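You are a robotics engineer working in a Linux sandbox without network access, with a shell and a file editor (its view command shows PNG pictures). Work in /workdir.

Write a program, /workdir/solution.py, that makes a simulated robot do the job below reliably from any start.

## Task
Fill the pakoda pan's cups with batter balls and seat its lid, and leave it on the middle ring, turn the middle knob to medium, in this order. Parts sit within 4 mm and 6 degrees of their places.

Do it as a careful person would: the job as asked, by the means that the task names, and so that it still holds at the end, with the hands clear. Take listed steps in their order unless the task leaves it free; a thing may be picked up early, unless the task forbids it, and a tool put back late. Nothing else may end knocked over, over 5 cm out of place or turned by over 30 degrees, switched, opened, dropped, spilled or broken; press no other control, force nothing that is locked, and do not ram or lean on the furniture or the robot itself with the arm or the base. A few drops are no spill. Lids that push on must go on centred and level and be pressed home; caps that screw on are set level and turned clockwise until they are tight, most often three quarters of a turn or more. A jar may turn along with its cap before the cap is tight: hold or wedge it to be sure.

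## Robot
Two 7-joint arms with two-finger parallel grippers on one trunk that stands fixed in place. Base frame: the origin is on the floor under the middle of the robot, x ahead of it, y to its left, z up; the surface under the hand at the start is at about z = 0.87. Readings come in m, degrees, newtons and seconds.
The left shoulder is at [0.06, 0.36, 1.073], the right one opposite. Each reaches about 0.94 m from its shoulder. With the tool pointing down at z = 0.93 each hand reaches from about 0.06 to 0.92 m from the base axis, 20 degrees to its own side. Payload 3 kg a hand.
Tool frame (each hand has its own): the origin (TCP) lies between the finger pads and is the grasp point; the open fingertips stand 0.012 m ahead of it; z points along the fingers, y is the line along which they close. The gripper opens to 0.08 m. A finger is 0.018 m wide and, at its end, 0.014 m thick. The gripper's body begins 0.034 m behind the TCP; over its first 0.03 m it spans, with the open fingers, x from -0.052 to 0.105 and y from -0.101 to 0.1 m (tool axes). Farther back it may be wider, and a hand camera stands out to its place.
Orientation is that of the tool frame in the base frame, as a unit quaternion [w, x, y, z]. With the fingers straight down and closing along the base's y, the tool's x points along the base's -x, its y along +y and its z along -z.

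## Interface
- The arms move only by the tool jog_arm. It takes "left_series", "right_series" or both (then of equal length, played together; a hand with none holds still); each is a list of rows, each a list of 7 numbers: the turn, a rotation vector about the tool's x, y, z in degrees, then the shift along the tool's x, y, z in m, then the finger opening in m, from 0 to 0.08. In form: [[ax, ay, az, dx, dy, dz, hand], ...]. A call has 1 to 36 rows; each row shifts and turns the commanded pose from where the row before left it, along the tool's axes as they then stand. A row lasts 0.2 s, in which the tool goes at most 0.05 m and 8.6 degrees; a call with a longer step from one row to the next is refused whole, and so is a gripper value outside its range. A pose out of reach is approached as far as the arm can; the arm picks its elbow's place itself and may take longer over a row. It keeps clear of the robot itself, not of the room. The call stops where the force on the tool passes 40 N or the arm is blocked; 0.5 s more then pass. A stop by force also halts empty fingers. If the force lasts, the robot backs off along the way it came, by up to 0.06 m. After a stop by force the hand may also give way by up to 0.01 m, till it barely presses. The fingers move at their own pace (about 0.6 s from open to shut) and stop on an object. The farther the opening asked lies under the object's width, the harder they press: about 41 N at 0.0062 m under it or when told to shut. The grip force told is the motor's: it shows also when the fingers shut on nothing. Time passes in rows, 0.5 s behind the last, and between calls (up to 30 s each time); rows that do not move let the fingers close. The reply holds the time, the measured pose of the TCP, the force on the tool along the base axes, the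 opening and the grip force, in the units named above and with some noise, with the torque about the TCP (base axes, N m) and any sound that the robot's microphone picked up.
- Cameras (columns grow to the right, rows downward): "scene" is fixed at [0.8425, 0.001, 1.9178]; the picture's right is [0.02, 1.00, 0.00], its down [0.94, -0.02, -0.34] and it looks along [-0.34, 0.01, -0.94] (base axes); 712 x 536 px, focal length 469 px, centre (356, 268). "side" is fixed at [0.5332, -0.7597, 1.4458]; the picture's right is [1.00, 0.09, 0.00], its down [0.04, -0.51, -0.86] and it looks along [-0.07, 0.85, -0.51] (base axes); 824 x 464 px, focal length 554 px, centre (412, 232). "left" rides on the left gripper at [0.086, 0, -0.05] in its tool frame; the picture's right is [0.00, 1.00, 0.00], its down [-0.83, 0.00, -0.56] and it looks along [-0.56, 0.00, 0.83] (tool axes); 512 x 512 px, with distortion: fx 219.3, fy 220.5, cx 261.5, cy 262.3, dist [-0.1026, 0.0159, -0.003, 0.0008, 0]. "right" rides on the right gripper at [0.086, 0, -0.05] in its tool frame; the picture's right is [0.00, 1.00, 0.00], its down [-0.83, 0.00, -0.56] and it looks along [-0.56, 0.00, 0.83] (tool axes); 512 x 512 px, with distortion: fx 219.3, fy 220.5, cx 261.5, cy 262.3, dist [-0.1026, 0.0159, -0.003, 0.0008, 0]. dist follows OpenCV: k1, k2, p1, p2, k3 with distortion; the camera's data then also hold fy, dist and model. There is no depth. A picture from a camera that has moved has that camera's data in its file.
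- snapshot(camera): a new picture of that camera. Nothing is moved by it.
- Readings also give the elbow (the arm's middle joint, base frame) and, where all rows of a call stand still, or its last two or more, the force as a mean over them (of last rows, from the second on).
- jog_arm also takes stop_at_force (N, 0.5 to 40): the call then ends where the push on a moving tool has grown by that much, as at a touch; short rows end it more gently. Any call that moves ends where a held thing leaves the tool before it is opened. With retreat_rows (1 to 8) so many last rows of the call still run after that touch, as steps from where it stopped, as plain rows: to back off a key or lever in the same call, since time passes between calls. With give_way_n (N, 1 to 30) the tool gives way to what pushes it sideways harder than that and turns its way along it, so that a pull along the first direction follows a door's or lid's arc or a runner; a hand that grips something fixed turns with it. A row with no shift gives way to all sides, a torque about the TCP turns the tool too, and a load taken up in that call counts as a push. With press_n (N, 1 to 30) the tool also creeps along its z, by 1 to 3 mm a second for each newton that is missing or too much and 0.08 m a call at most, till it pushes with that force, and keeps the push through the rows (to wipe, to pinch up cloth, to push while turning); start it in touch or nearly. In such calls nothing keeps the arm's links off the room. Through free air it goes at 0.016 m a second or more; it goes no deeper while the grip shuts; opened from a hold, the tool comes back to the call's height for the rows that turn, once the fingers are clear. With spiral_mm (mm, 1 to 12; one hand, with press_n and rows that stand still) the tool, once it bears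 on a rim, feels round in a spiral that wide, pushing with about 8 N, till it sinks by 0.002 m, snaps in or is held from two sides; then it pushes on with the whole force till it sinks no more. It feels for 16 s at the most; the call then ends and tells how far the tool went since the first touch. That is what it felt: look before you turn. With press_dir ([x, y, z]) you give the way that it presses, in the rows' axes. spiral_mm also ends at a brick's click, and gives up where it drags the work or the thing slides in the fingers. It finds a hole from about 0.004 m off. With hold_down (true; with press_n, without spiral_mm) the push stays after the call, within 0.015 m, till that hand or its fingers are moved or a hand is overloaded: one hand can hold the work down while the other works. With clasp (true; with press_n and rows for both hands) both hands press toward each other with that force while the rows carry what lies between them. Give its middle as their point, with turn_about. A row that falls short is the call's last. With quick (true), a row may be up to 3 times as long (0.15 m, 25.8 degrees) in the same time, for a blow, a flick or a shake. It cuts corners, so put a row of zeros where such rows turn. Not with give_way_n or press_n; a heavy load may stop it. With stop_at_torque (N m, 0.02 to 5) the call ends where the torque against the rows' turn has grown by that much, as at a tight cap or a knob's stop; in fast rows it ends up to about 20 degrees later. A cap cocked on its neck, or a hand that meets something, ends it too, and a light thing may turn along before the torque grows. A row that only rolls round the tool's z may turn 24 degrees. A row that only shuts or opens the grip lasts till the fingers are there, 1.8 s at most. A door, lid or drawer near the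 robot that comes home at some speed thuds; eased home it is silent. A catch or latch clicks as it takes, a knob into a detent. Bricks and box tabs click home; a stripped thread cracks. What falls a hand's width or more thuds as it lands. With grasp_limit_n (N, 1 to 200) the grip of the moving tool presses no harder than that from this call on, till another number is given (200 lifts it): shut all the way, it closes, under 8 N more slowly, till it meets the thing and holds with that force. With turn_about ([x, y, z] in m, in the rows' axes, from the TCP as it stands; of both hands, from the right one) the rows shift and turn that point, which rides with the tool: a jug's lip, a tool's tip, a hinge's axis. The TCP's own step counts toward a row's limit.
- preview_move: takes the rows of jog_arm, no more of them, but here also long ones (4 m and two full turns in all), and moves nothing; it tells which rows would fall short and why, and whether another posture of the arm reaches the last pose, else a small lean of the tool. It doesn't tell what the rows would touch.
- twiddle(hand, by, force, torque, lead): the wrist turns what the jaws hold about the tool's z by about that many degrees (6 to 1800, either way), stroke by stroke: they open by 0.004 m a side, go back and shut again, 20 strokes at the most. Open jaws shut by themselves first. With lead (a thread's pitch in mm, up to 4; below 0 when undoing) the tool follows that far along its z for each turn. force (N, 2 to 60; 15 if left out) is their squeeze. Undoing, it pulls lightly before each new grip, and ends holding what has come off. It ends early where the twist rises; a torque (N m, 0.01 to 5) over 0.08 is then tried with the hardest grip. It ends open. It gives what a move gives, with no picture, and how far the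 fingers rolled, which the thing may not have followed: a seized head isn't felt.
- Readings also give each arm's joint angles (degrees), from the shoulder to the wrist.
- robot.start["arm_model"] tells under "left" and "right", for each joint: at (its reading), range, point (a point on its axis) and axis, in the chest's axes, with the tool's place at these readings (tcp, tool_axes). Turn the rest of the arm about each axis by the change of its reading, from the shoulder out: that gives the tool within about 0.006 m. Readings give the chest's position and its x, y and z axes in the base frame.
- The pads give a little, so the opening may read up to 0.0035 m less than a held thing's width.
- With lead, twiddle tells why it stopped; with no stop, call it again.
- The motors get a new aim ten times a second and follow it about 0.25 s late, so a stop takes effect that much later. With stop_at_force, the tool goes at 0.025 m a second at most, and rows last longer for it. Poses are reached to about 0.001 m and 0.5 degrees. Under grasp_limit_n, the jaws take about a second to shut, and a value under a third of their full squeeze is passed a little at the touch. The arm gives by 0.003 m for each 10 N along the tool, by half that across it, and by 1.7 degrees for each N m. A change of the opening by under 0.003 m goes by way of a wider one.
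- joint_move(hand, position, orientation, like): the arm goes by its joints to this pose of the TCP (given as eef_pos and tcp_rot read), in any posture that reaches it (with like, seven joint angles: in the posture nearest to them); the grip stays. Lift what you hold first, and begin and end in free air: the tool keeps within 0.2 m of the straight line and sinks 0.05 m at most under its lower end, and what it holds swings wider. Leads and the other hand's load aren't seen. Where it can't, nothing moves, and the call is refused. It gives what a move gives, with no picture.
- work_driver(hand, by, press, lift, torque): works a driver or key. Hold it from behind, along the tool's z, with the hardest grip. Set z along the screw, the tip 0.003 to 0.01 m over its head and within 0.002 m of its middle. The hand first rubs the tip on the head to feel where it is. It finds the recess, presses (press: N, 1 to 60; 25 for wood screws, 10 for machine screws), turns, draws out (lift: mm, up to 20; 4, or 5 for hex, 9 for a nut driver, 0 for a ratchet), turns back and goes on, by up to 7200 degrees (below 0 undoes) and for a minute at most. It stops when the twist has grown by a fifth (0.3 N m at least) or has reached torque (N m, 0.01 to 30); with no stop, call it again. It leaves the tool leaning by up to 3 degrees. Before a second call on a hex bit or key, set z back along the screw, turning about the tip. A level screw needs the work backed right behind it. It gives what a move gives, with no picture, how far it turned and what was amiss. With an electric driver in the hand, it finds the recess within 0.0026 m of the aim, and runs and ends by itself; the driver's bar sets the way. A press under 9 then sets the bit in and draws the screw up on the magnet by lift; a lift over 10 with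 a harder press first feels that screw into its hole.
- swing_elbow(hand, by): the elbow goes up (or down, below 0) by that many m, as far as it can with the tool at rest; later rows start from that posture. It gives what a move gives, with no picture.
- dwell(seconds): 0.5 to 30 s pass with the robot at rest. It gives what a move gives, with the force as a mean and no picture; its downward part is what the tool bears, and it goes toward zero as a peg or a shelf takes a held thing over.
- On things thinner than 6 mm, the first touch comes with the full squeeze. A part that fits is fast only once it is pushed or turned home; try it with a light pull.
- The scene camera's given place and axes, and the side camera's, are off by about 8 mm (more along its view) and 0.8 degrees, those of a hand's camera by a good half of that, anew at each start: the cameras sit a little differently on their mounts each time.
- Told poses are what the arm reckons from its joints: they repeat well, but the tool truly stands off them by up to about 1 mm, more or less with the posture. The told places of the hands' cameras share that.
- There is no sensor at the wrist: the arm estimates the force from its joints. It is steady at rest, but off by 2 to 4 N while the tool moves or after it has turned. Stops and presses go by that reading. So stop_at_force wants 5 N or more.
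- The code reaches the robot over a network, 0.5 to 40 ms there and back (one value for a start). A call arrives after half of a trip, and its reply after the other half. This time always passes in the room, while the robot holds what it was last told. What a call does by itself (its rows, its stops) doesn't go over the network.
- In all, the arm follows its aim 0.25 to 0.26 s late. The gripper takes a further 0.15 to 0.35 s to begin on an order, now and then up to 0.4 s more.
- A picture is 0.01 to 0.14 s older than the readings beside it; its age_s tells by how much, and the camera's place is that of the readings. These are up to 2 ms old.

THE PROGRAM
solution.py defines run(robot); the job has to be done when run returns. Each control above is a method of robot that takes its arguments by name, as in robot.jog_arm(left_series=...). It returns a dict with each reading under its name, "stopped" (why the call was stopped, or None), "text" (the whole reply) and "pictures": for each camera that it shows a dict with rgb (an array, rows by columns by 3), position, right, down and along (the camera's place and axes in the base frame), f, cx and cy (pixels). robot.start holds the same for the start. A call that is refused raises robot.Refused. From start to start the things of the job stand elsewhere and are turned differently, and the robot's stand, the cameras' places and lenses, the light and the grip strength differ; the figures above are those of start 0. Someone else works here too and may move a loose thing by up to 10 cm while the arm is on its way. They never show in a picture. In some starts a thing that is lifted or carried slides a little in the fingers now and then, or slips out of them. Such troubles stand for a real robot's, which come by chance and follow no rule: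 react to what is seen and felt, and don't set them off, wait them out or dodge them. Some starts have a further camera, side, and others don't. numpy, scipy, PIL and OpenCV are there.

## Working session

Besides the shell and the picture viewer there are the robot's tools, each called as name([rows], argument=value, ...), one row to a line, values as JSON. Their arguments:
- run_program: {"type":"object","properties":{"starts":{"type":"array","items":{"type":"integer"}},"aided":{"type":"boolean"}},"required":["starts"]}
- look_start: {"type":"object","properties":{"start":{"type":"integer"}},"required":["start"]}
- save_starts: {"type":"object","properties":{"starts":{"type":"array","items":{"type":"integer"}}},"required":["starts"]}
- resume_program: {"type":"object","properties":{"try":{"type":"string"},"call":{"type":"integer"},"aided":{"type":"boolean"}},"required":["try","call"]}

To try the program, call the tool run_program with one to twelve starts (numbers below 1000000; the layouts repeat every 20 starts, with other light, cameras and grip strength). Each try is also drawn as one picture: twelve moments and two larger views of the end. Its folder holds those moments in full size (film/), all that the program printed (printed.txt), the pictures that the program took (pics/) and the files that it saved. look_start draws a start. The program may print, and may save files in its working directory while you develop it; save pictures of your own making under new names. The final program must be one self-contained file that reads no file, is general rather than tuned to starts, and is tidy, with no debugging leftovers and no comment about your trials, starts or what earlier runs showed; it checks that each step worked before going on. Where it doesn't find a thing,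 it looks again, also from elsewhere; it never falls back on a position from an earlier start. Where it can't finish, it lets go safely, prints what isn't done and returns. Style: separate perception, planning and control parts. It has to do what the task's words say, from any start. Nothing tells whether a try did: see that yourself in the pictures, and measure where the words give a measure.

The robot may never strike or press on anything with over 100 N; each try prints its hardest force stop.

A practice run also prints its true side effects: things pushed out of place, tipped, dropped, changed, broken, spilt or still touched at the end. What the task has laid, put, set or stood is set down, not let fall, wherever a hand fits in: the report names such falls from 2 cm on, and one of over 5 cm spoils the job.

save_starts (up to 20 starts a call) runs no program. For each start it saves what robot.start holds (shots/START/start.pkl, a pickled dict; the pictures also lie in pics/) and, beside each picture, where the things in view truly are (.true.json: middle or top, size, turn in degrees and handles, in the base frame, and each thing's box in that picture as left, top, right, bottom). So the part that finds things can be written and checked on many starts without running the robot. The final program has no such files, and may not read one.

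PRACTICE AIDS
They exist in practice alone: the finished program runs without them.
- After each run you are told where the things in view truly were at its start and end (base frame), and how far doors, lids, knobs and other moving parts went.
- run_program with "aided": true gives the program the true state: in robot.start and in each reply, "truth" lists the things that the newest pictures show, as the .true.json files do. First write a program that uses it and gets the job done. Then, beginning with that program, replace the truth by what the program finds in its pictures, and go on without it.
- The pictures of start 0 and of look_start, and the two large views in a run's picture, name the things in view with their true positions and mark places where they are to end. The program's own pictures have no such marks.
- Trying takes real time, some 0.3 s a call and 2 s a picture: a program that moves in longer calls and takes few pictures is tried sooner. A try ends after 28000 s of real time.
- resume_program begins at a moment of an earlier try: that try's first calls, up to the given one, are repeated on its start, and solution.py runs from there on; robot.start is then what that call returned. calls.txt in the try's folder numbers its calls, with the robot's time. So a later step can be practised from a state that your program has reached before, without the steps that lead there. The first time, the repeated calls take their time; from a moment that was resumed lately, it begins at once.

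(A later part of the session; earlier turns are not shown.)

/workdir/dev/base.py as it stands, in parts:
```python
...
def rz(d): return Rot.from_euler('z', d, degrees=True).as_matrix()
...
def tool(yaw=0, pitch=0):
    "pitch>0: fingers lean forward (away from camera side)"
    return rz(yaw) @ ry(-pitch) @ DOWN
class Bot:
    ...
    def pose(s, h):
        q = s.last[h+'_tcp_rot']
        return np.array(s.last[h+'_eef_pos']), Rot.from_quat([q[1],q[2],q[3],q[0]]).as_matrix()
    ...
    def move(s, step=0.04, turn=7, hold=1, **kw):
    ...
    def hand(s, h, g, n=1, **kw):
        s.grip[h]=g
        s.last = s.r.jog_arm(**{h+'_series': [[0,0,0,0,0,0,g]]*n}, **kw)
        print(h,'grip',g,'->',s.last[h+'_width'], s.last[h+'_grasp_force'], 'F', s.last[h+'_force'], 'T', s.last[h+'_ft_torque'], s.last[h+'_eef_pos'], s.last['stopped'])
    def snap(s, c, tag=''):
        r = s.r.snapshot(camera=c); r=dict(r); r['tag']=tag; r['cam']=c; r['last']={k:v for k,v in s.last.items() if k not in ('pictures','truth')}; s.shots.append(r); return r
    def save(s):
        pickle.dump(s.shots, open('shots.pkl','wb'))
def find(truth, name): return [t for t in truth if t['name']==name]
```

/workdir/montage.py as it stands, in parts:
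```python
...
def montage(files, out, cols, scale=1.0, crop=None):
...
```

View /workdir/v/a.png

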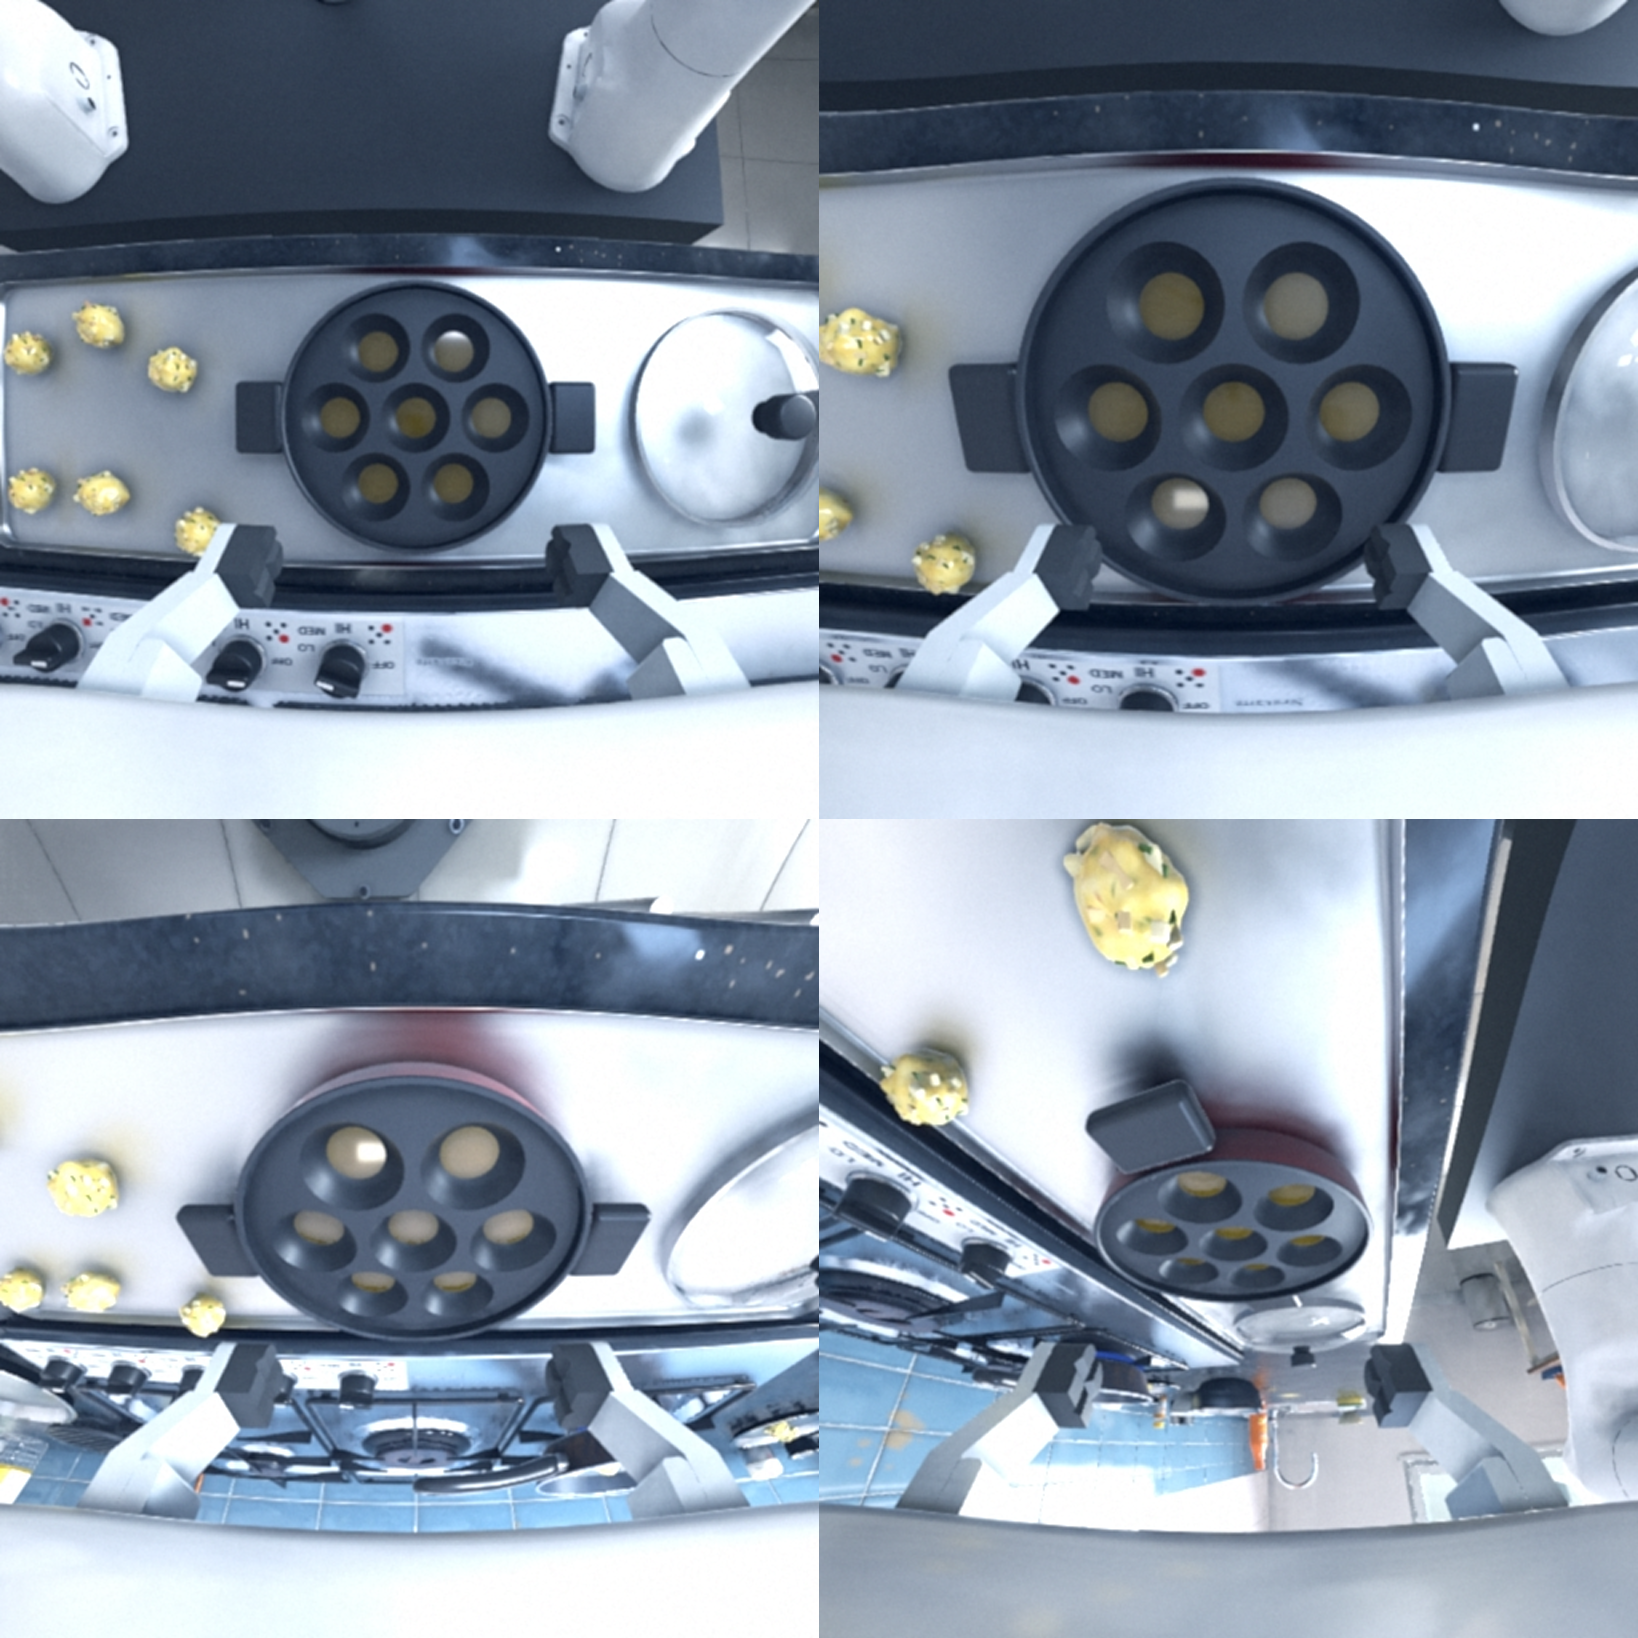

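View /workdir/v/b.png

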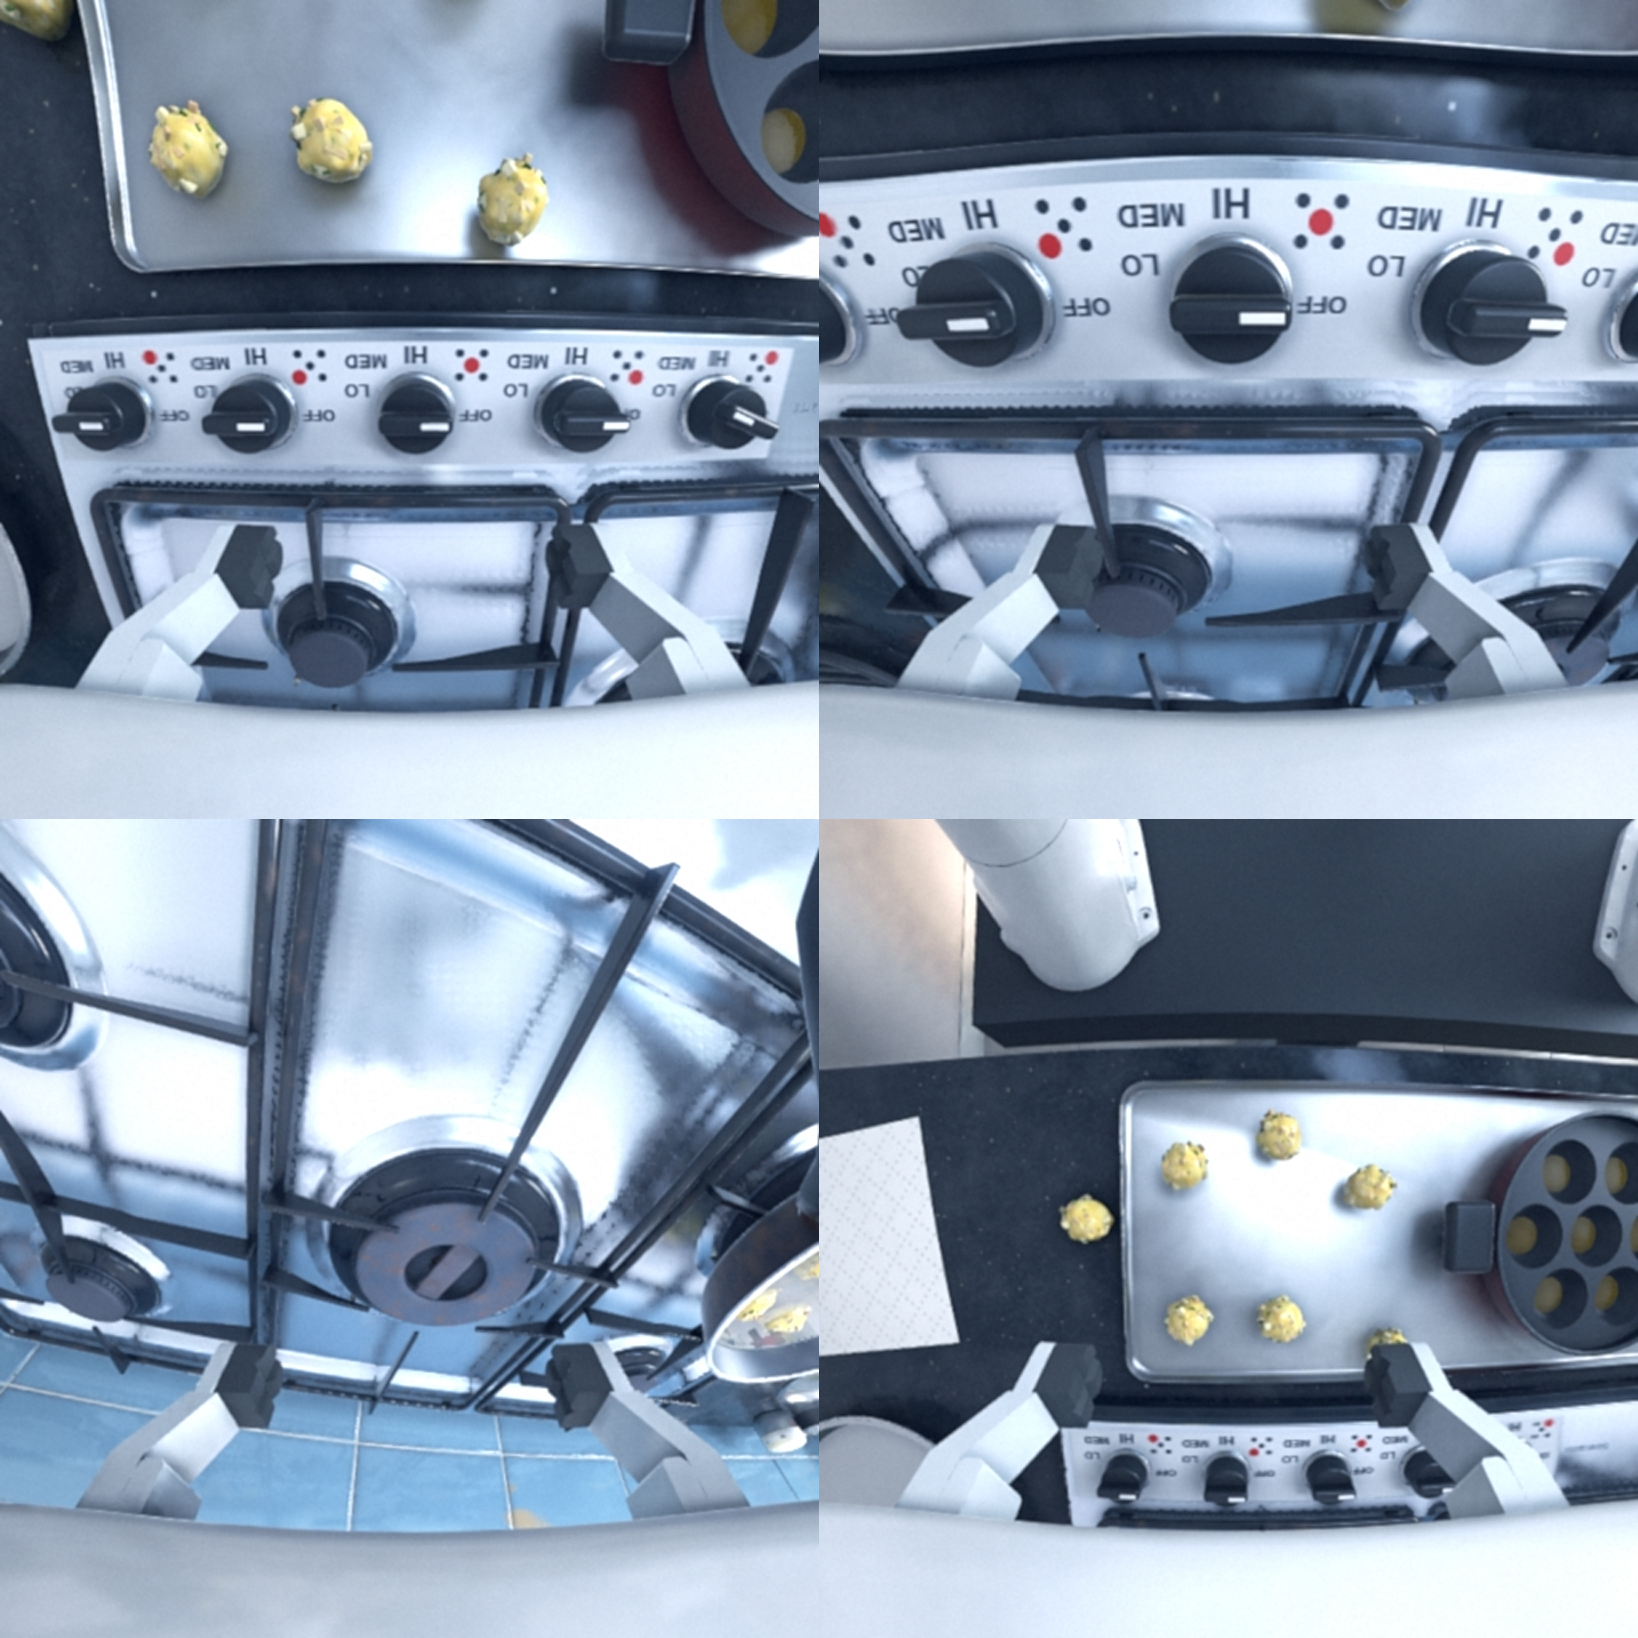

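View /workdir/v/c.png

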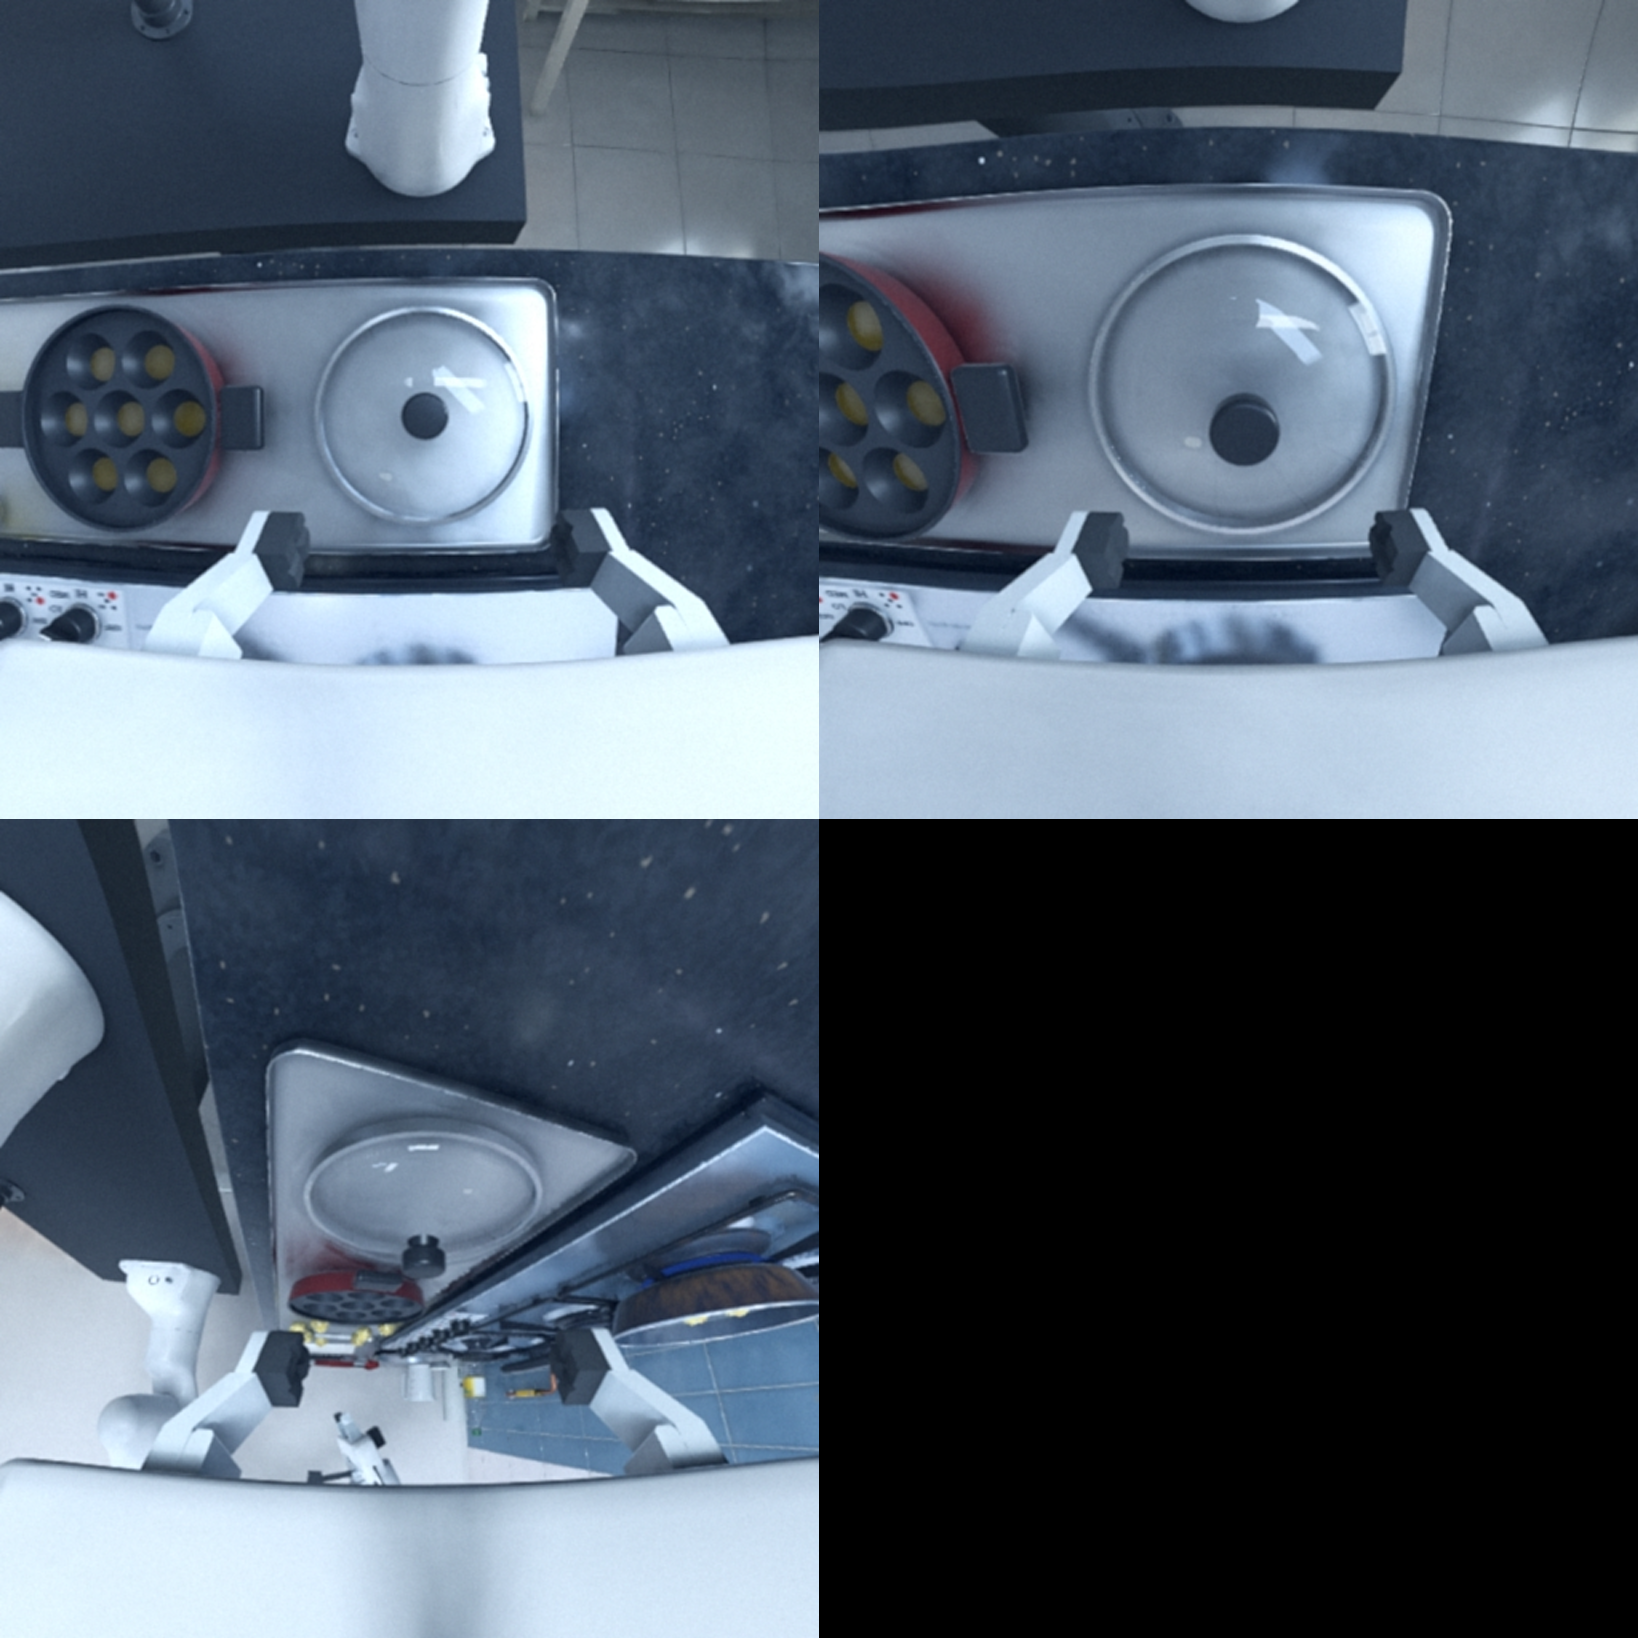

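```bash
cd /workdir; cat > dev/cam.py <<'E'
import numpy as np, cv2, pickle
from scipy.spatial.transform import Rotation as Rot
np.set_printoptions(precision=4, suppress=True, linewidth=160)
class View:
    def __init__(s, p, corr=None):
        s.p=p; s.rgb=p['rgb']; s.R0=np.array([p['right'],p['down'],p['along']]).T; s.c0=np.array(p['position'])
        u,_,v=np.linalg.svd(s.R0); s.R0=u@v
        s.K=np.array([[p['f'],0,p['cx']],[0,p.get('fy',p['f']),p['cy']],[0,0,1]]); s.d=np.array(p.get('dist',np.zeros(5)),float)
        s.set(np.zeros(6) if corr is None else corr)
    def set(s,c):
        s.R=s.R0@Rot.from_rotvec(c[3:]).as_matrix(); s.c=s.c0+s.R0@c[:3]; return s
    def proj(s,P):
        q=(np.asarray(P)-s.c)@s.R; x=q[...,0]/q[...,2]; y=q[...,1]/q[...,2]; r=x*x+y*y; k1,k2,p1,p2,k3=s.d
        g=1+k1*r+k2*r*r+k3*r**3
        u=x*g+2*p1*x*y+p2*(r+2*x*x); v=y*g+p1*(r+2*y*y)+2*p2*x*y
        o=np.stack([u*s.K[0,0]+s.K[0,2],v*s.K[1,1]+s.K[1,2]],-1); o[q[...,2]<=0.001]=-1e4
        return o
    def ray(s,uv):
        n=cv2.undistortPointsIter(np.asarray(uv,float).reshape(-1,1,2),s.K,s.d,None,None,(3,50,1e-9)).reshape(-1,2)
        return np.c_[n,np.ones(len(n))]@s.R.T
    def back(s,uv,z):
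        d=s.ray(uv); return s.c+d*((z-s.c[2])/d[:,2])[:,None]
    def ortho(s,c,half,res):
        a=np.arange(-half,half,res); X,Y=np.meshgrid(c[0]+a,c[1]+a,indexing='ij')
        uv=s.proj(np.stack([X,Y,np.full_like(X,c[2])],-1)).astype(np.float32)
        return cv2.remap(s.rgb,uv[...,0],uv[...,1],cv2.INTER_CUBIC)
def grid(im,half,res,step=0.01):
    im=im.copy(); n=int(half/step)
    for k in range(-n,n+1):
        for j in range(-n,n+1):
            cv2.circle(im,(int(round((half+k*step)/res)),int(round((half+j*step)/res))),2 if k%5==0 and j%5==0 else 1,(255,0,0) if k==0 or j==0 else (0,255,0),-1)
    return im
E
cat > dev/a1.py <<'E'
import sys; sys.path[:0]=['dev','.']
from cam import *; from montage import montage
S=pickle.load(open('runs/004_start2/shots.pkl','rb'))
V=[View(s['pictures'][s['cam']]) for s in S]
ims=[grid(V[1].ortho([.405,.104,.899],.14,.00035),.14,.00035),grid(V[5].ortho([.588,-.106,.891],.06,.00015),.06,.00015),grid(V[9].ortho([.405,.359,.934],.06,.00015),.06,.00015),grid(V[6].ortho([.844,.104,.91],.14,.00035),.14,.00035)]
montage([i[...,::-1] for i in ims],'v/a.png',2)
E
python3 dev/a1.py
```

```text
(no output)
```

View /workdir/v/a.png

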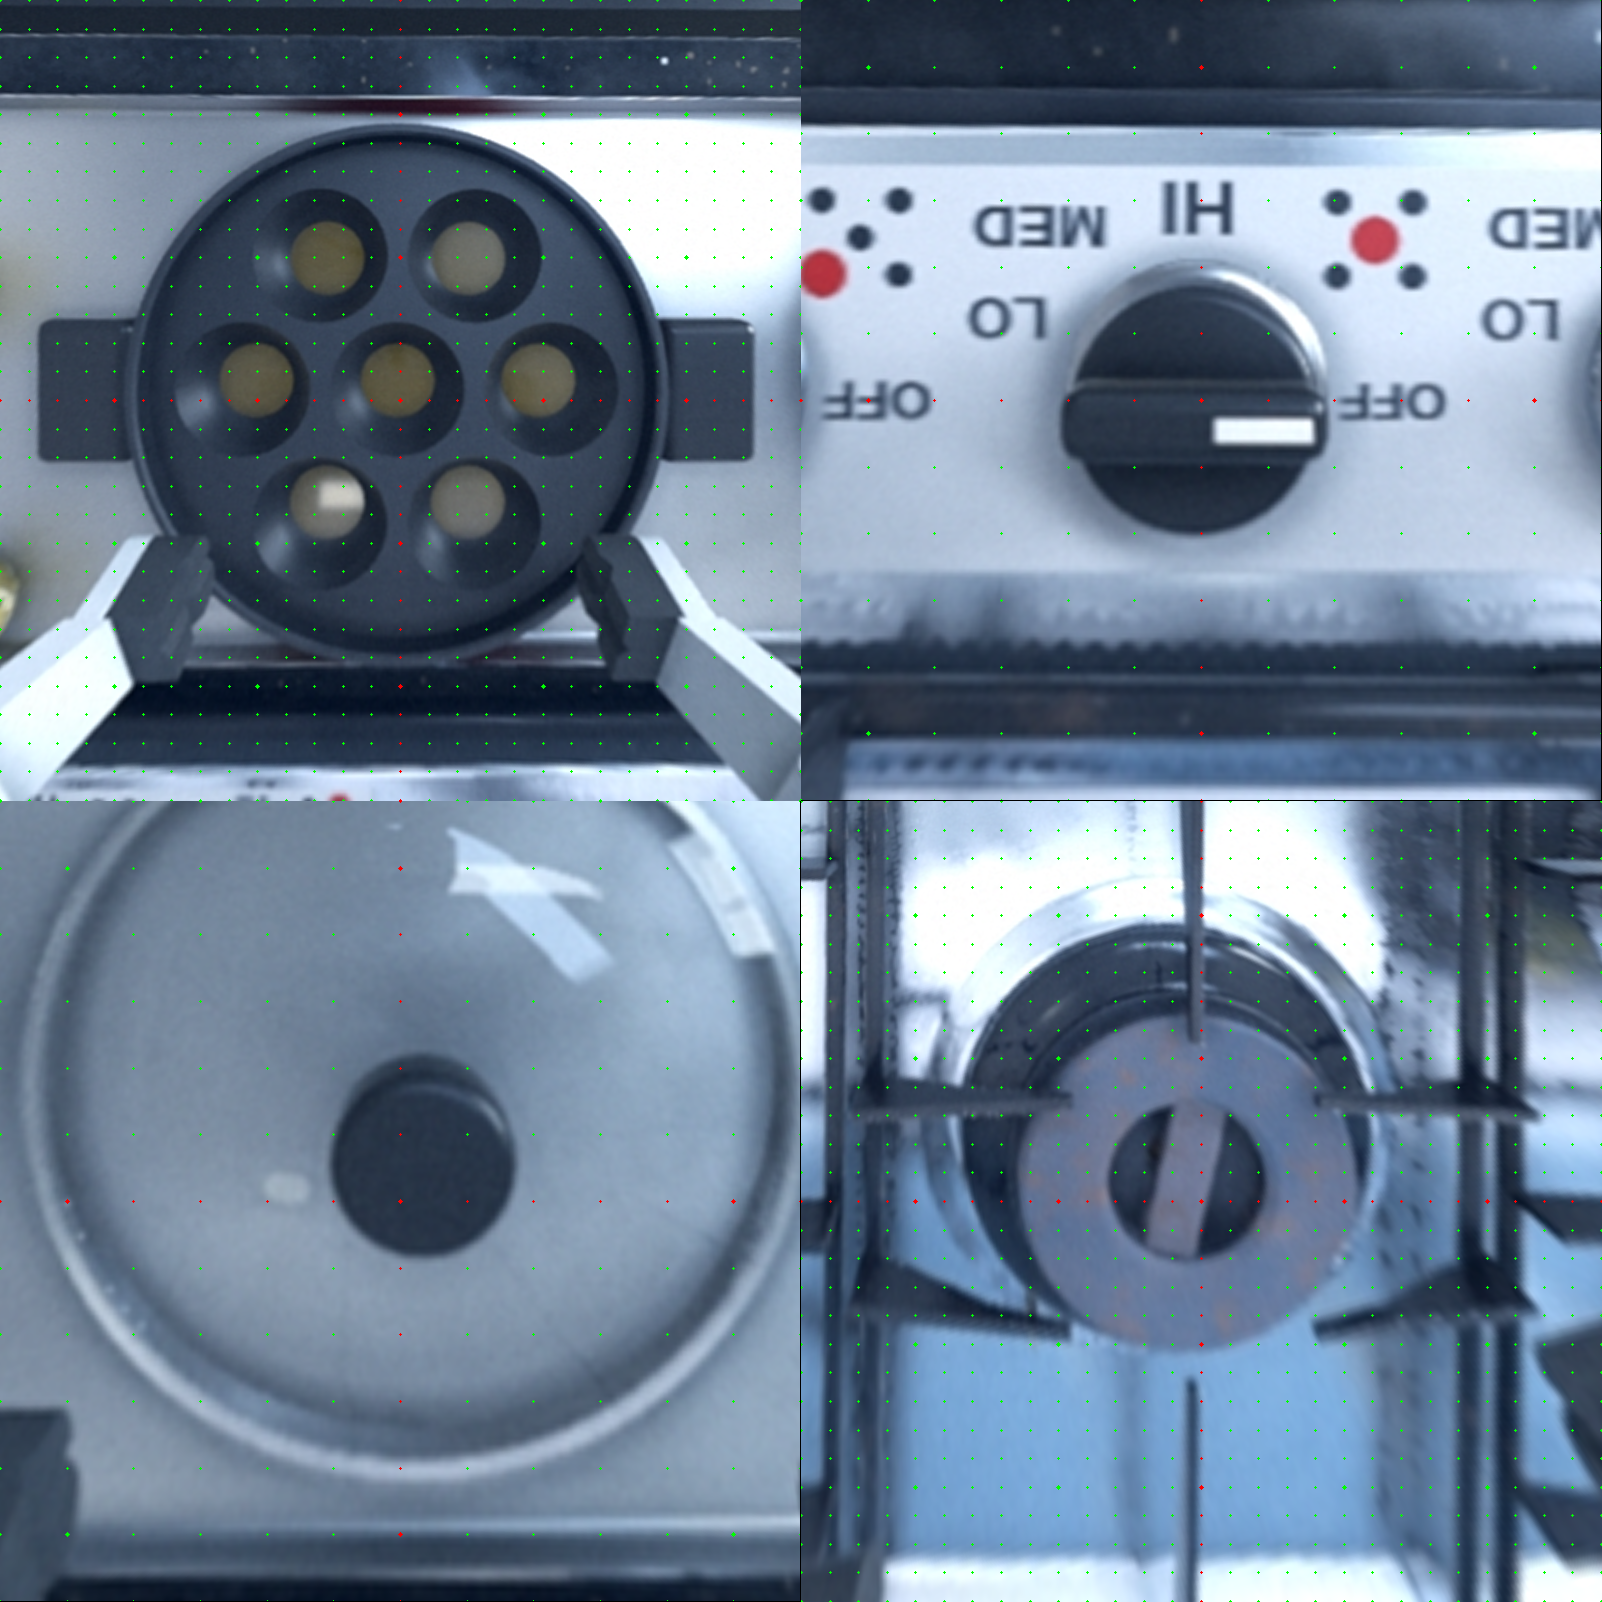

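```bash
cd /workdir; cat > dev/e2.py <<'E'
def run(robot):
    b = Bot(robot)
    T = robot.start['truth']
    P = find(T,'pakoda pan')[0]; pan = np.array(P['centre']); lid = np.array(find(T,'glass lid')[0]['centre'])
    knob = np.array(find(T,'middle knob')[0]['centre']); ring = np.array(find(T,'middle ring')[0]['top'])
    balls = [np.array(t['centre']) for t in find(T,'batter ball')]
    cups = [pan] + [pan + rz(P['yaw']+60*k)@[0.054,0,0] for k in range(6)]
    def show(n):
        for t in find(b.last['truth'], n): print('    ', n, t['centre'], t.get('yaw'), t.get('tilt'), t.get('foot_top_z'), t.get('now'))
    b.move(left=(np.array([0.45,0.45,1.2]), tool()))
    for i,(p,c) in enumerate(zip(balls,cups)):
        F=[3,5,8,12,20,30,8][i]; dz=[0.008,0.008,0.008,0.006,0.010,0.008,0.004][i]
        print('--- ball',i,F,dz,p,c)
        R=tool()
        b.move(right=(p+[0,0,0.08],R,0.048)); b.move(right=(p+[0,0,dz],R),step=0.02)
        b.hand('right',0.0,grasp_limit_n=F)
        if i<2: b.snap('right')
        b.move(right=(p+[0,0,0.05],R),step=0.02)
        b.move(right=(c+[0,0,0.05],R))
        if i<2: b.snap('right')
        b.move(right=(c+[0,0,0.026],R),step=0.01)
        show('batter ball')
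        b.move(right=(c+[0,0,0.008],R),step=0.001,stop_at_force=5)
        print(b.last['text'][:0]); 
        if i<2: b.snap('right')
        b.move(right=(b.pose('right')[0]+[0,0,0.002],R))
        b.hand('right',0.04)
        b.move(right=(c+[0,0,0.08],R),step=0.02)
        if i<2: b.snap('right')
    b.move(right=(pan+[0.03,0,0.1],tool(0,-20))); b.snap('right')
    b.move(right=(np.array([0.45,-0.3,1.15]), tool()))
    b.snap('scene'); 
    R=tool()
    b.move(left=(lid+[0,0,0.1],R,0.06));show('batter ball'); show('pakoda pan')
    b.move(left=(lid+[0,0,0.025],R),step=0.02,hold=4)
    b.hand('left',0.0); b.snap('left')
    b.move(left=(lid+[0,0,0.08],R),step=0.02,hold=4)
    b.move(left=(np.r_[pan[:2],0.985],R),hold=4); b.snap('left')
    b.move(left=(np.r_[pan[:2],0.965],R),step=0.01); show('glass lid')
    b.move(left=(np.r_[pan[:2],0.94],R),step=0.001,stop_at_force=6); show('glass lid'); print(b.last['text'])
    b.hand('left',0.06)
    b.move(left=(np.r_[pan[:2],1.03],R)); b.snap('left'); 
    b.move(left=(np.array([0.45,0.45,1.2]), tool()));show('glass lid'); show('pakoda pan');show('batter ball')
    b.move(right=(knob+[0,0,0.1],tool(-90),0.04)); print(b.last['text'])
    b.snap('right')
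    b.move(right=(knob+[0,0,0.02],tool(-90)),step=0.02)
    b.move(right=(knob+[0,0,0.005],tool(-90)),step=0.001,stop_at_force=5)
    p=b.pose('right')[0]; p[:2]=knob[:2]; p[2]+=0.003
    b.move(right=(p,tool(-90)))
    b.hand('right',0.0,grasp_limit_n=20);b.snap('right')
    for a in list(range(10,121,10))+[124,127,130,133,136]:
        r=b.move(right=(p,tool(-90+a)),turn=3,stop_at_torque=0.6); show('middle knob')
        print(a,{k:v for k,v in r.items() if not k.startswith(('left','right','chest','text','truth','pic'))})
        if r['stopped']: break
    b.hand('right',0.04)
    b.move(right=(knob+[0,0,0.06],b.pose('right')[1]));show('middle knob')
    b.move(right=(knob+[0.06,0,0.06], tool(0,-5))); b.snap('right')
    b.save()
E
cat dev/base.py dev/e2.py > solution.py
```

```text
(no output)
```

run_program(starts=[2], aided=true)

```text
start 2: the program ran to its end; ended at 195 s after 124 calls; force stops 2, the hardest at 40 N; side effects: none; picture: runs/005_start2/film.png
truly, at the start (base frame, m): middle ring top [0.844, 0.104, 0.916], turned -90.0 degrees; pakoda pan middle [0.405, 0.104, 0.888], turned -90.0 degrees; batter ball middle [0.369, -0.081, 0.888], turned -90.0 degrees; batter ball middle [0.394, -0.287, 0.884], turned 58.0 degrees; batter ball middle [0.335, -0.146, 0.888], turned 16.0 degrees; batter ball middle [0.467, -0.144, 0.888], turned 47.0 degrees; batter ball middle [0.466, -0.213, 0.888], turned -30.0 degrees; batter ball middle [0.354, -0.214, 0.888], turned -57.0 degrees; batter ball middle [0.492, -0.063, 0.888], turned -23.0 degrees; glass lid middle [0.405, 0.359, 0.904], turned -90.0 degrees; middle knob middle [0.588, -0.106, 0.904], turned to 0.0 degrees (shut 0.0, open 160.0); back right knob middle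 [0.588, -0.184, 0.904], turned to 0.0 degrees (shut 0.0, open 160.0); front right knob middle [0.588, -0.262, 0.904], turned to 0.0 degrees (shut 0.0, open 160.0); front left knob middle [0.588, 0.05, 0.904], turned to 160.0 degrees (shut 0.0, open 160.0); back left knob middle [0.588, -0.028, 0.904], turned to 0.0 degrees (shut 0.0, open 160.0); pakoda middle [0.698, 0.298, 0.933], turned 43.0 degrees
truly, at the end (base frame, m): middle ring top [0.844, 0.104, 0.916], turned -90.0 degrees; pakoda pan middle [0.405, 0.097, 0.888], turned -88.0 degrees; batter ball middle [0.404, 0.098, 0.893], turned -90.0 degrees; batter ball middle [0.394, -0.286, 0.884], turned 57.0 degrees; batter ball middle [0.453, 0.073, 0.894], turned 15.0 degrees; batter ball middle [0.452, 0.127, 0.893], turned 40.0 degrees; batter ball middle [0.404, 0.153, 0.893], turned -33.0 degrees; batter ball middle [0.357, 0.127, 0.895], turned -55.0 degrees; batter ball middle [0.357, 0.071, 0.895], turned -27.0 degrees; glass lid middle [0.389, 0.334, 0.904], turned -90.0 degrees; middle knob middle [0.588, -0.106, 0.904], turned to 135.9 degrees (shut 0.0, open 160.0); small burner cap middle [0.733, -0.158, 0.906], turned -90.0 degrees; back right knob middle [0.588, -0.184, 0.904], turned to 0.0 degrees (shut 0.0, open 160.0); back left knob middle [0.588, -0.028, 0.904], turned to 0.0 degrees (shut 0.0, open 160.0); small burner crown middle [0.733, -0.158, 0.895], turned -90.0 degrees; front right knob middle [0.588, -0.262, 0.904], turned to 0.0 degrees (shut 0.0, open 160.0)
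truly, parts that move: middle knob turns from 0 (shut) to 160 (open) degrees: 0 at the start, 0 to 135.9 on the way, 135.9 at the end; back right knob turns from 0 (shut) to 160 (open) degrees: 0 at the start, 0 to 0 on the way, 0 at the end; front right knob turns from 0 (shut) to 160 (open) degrees: 0 at the start, 0 to 0 on the way, 0 at the end; front left knob turns from 0 (shut) to 160 (open) degrees: 160 at the start, 160 to 160 on the way, 160 at the end; back left knob turns from 0 (shut) to 160 (open) degrees: 0 at the start, 0 to 0 on the way, 0 at the end
 -0.106, 0.904] None None None 100.1
100 {'stopped': None, 't': 180.8, 'stops so far': '2, the hardest at 40 N'}
right at [ 0.588  -0.1057  0.9123] err [0.  0.3 0.5] [-0.1328  0.093  -0.3028] F [-2.7, 1.8, 7.5] T [-0.07, -0.09, -0.05] w 0.033 20.3 t 182.3
     middle knob [0.588, -0.106, 0.904] None None None 109.5
110 {'stopped': None, 't': 182.3, 'stops so far': '2, the hardest at 40 N'}
right at [ 0.588  -0.1057  0.9123] err [0.  0.3 0.5] [-0.0593  0.2213  0.1285] F [-0.3, 2.5, 10.0] T [-0.21, 0.29, -0.13] w 0.033 20.3 t 183.8
     middle knob [0.588, -0.106, 0.904] None None None 119.9
120 {'stopped': None, 't': 183.8, 'stops so far': '2, the hardest at 40 N'}
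right at [ 0.588  -0.1056  0.9123] err [0.  0.4 0.5] [0.0426 0.2527 0.0791] F [-1.1, 2.0, 7.6] T [-0.07, -0.06, -0.12] w 0.033 21.0 t 184.9
     middle knob [0.588, -0.106, 0.904] None None None 123.9
124 {'stopped': None, 't': 184.9, 'stops so far': '2, the hardest at 40 N'}
right at [ 0.588  -0.1056  0.9122] err [0.  0.4 0.4] [-0.0364  0.1087 -0.0213] F [-2.7, 2.2, 10.6] T [-0.1, -0.2, -0.05] w 0.033 20.6 t 185.8
     middle knob [0.588, -0.106, 0.904] None None None 126.8
127 {'stopped': None, 't': 185.8, 'stops so far': '2, the hardest at 40 N'}
right at [ 0.588  -0.1056  0.9122] err [0.  0.4 0.4] [-0.0392  0.1077 -0.0142] F [-2.0, 4.9, 9.9] T [-0.3, -0.04, 0.0] w 0.033 21.5 t 186.9
     middle knob [0.588, -0.106, 0.904] None None None 129.8
130 {'stopped': None, 't': 186.9, 'stops so far': '2, the hardest at 40 N'}
right at [ 0.588  -0.1056  0.9122] err [0.  0.4 0.4] [0.     0.     0.0707] F [-2.6, 4.2, 12.1] T [0.08, -0.02, 0.0] w 0.033 20.5 t 188.0
     middle knob [0.588, -0.106, 0.904] None None None 132.9
133 {'stopped': None, 't': 188.0, 'stops so far': '2, the hardest at 40 N'}
right at [ 0.588  -0.1056  0.9122] err [0.  0.4 0.4] [0.    0.    0.051] F [-3.0, 6.2, 11.1] T [-0.29, -0.35, 0.05] w 0.033 20.8 t 188.9
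     middle knob [0.588, -0.106, 0.904] None None None 135.9
136 {'stopped': None, 't': 188.9, 'stops so far': '2, the hardest at 40 N'}
right grip 0.04 -> 0.04 0.1 F [-0.8, -0.2, -0.9] T [-0.19, -0.2, 0.17] [0.5879, -0.1056, 0.9123] None
right at [ 0.5887 -0.1093  0.9579] err [ 0.7 -3.3 -6.1] [ 0.3904 -0.3317 -0.5114] F [0.2, 1.0, -1.2] T [-0.12, 0.07, 0.06] w 0.04 0.1 t 192.5
     middle knob [0.588, -0.106, 0.904] None None None 135.9
right at [ 0.6485 -0.1058  0.964 ] err [0.5 0.2 0. ] [-0.234  -0.0438  0.1045] F [-1.9, 1.6, 0.9] T [-0.18, -0.46, 0.03] w 0.04 0.0 t 194.6
```

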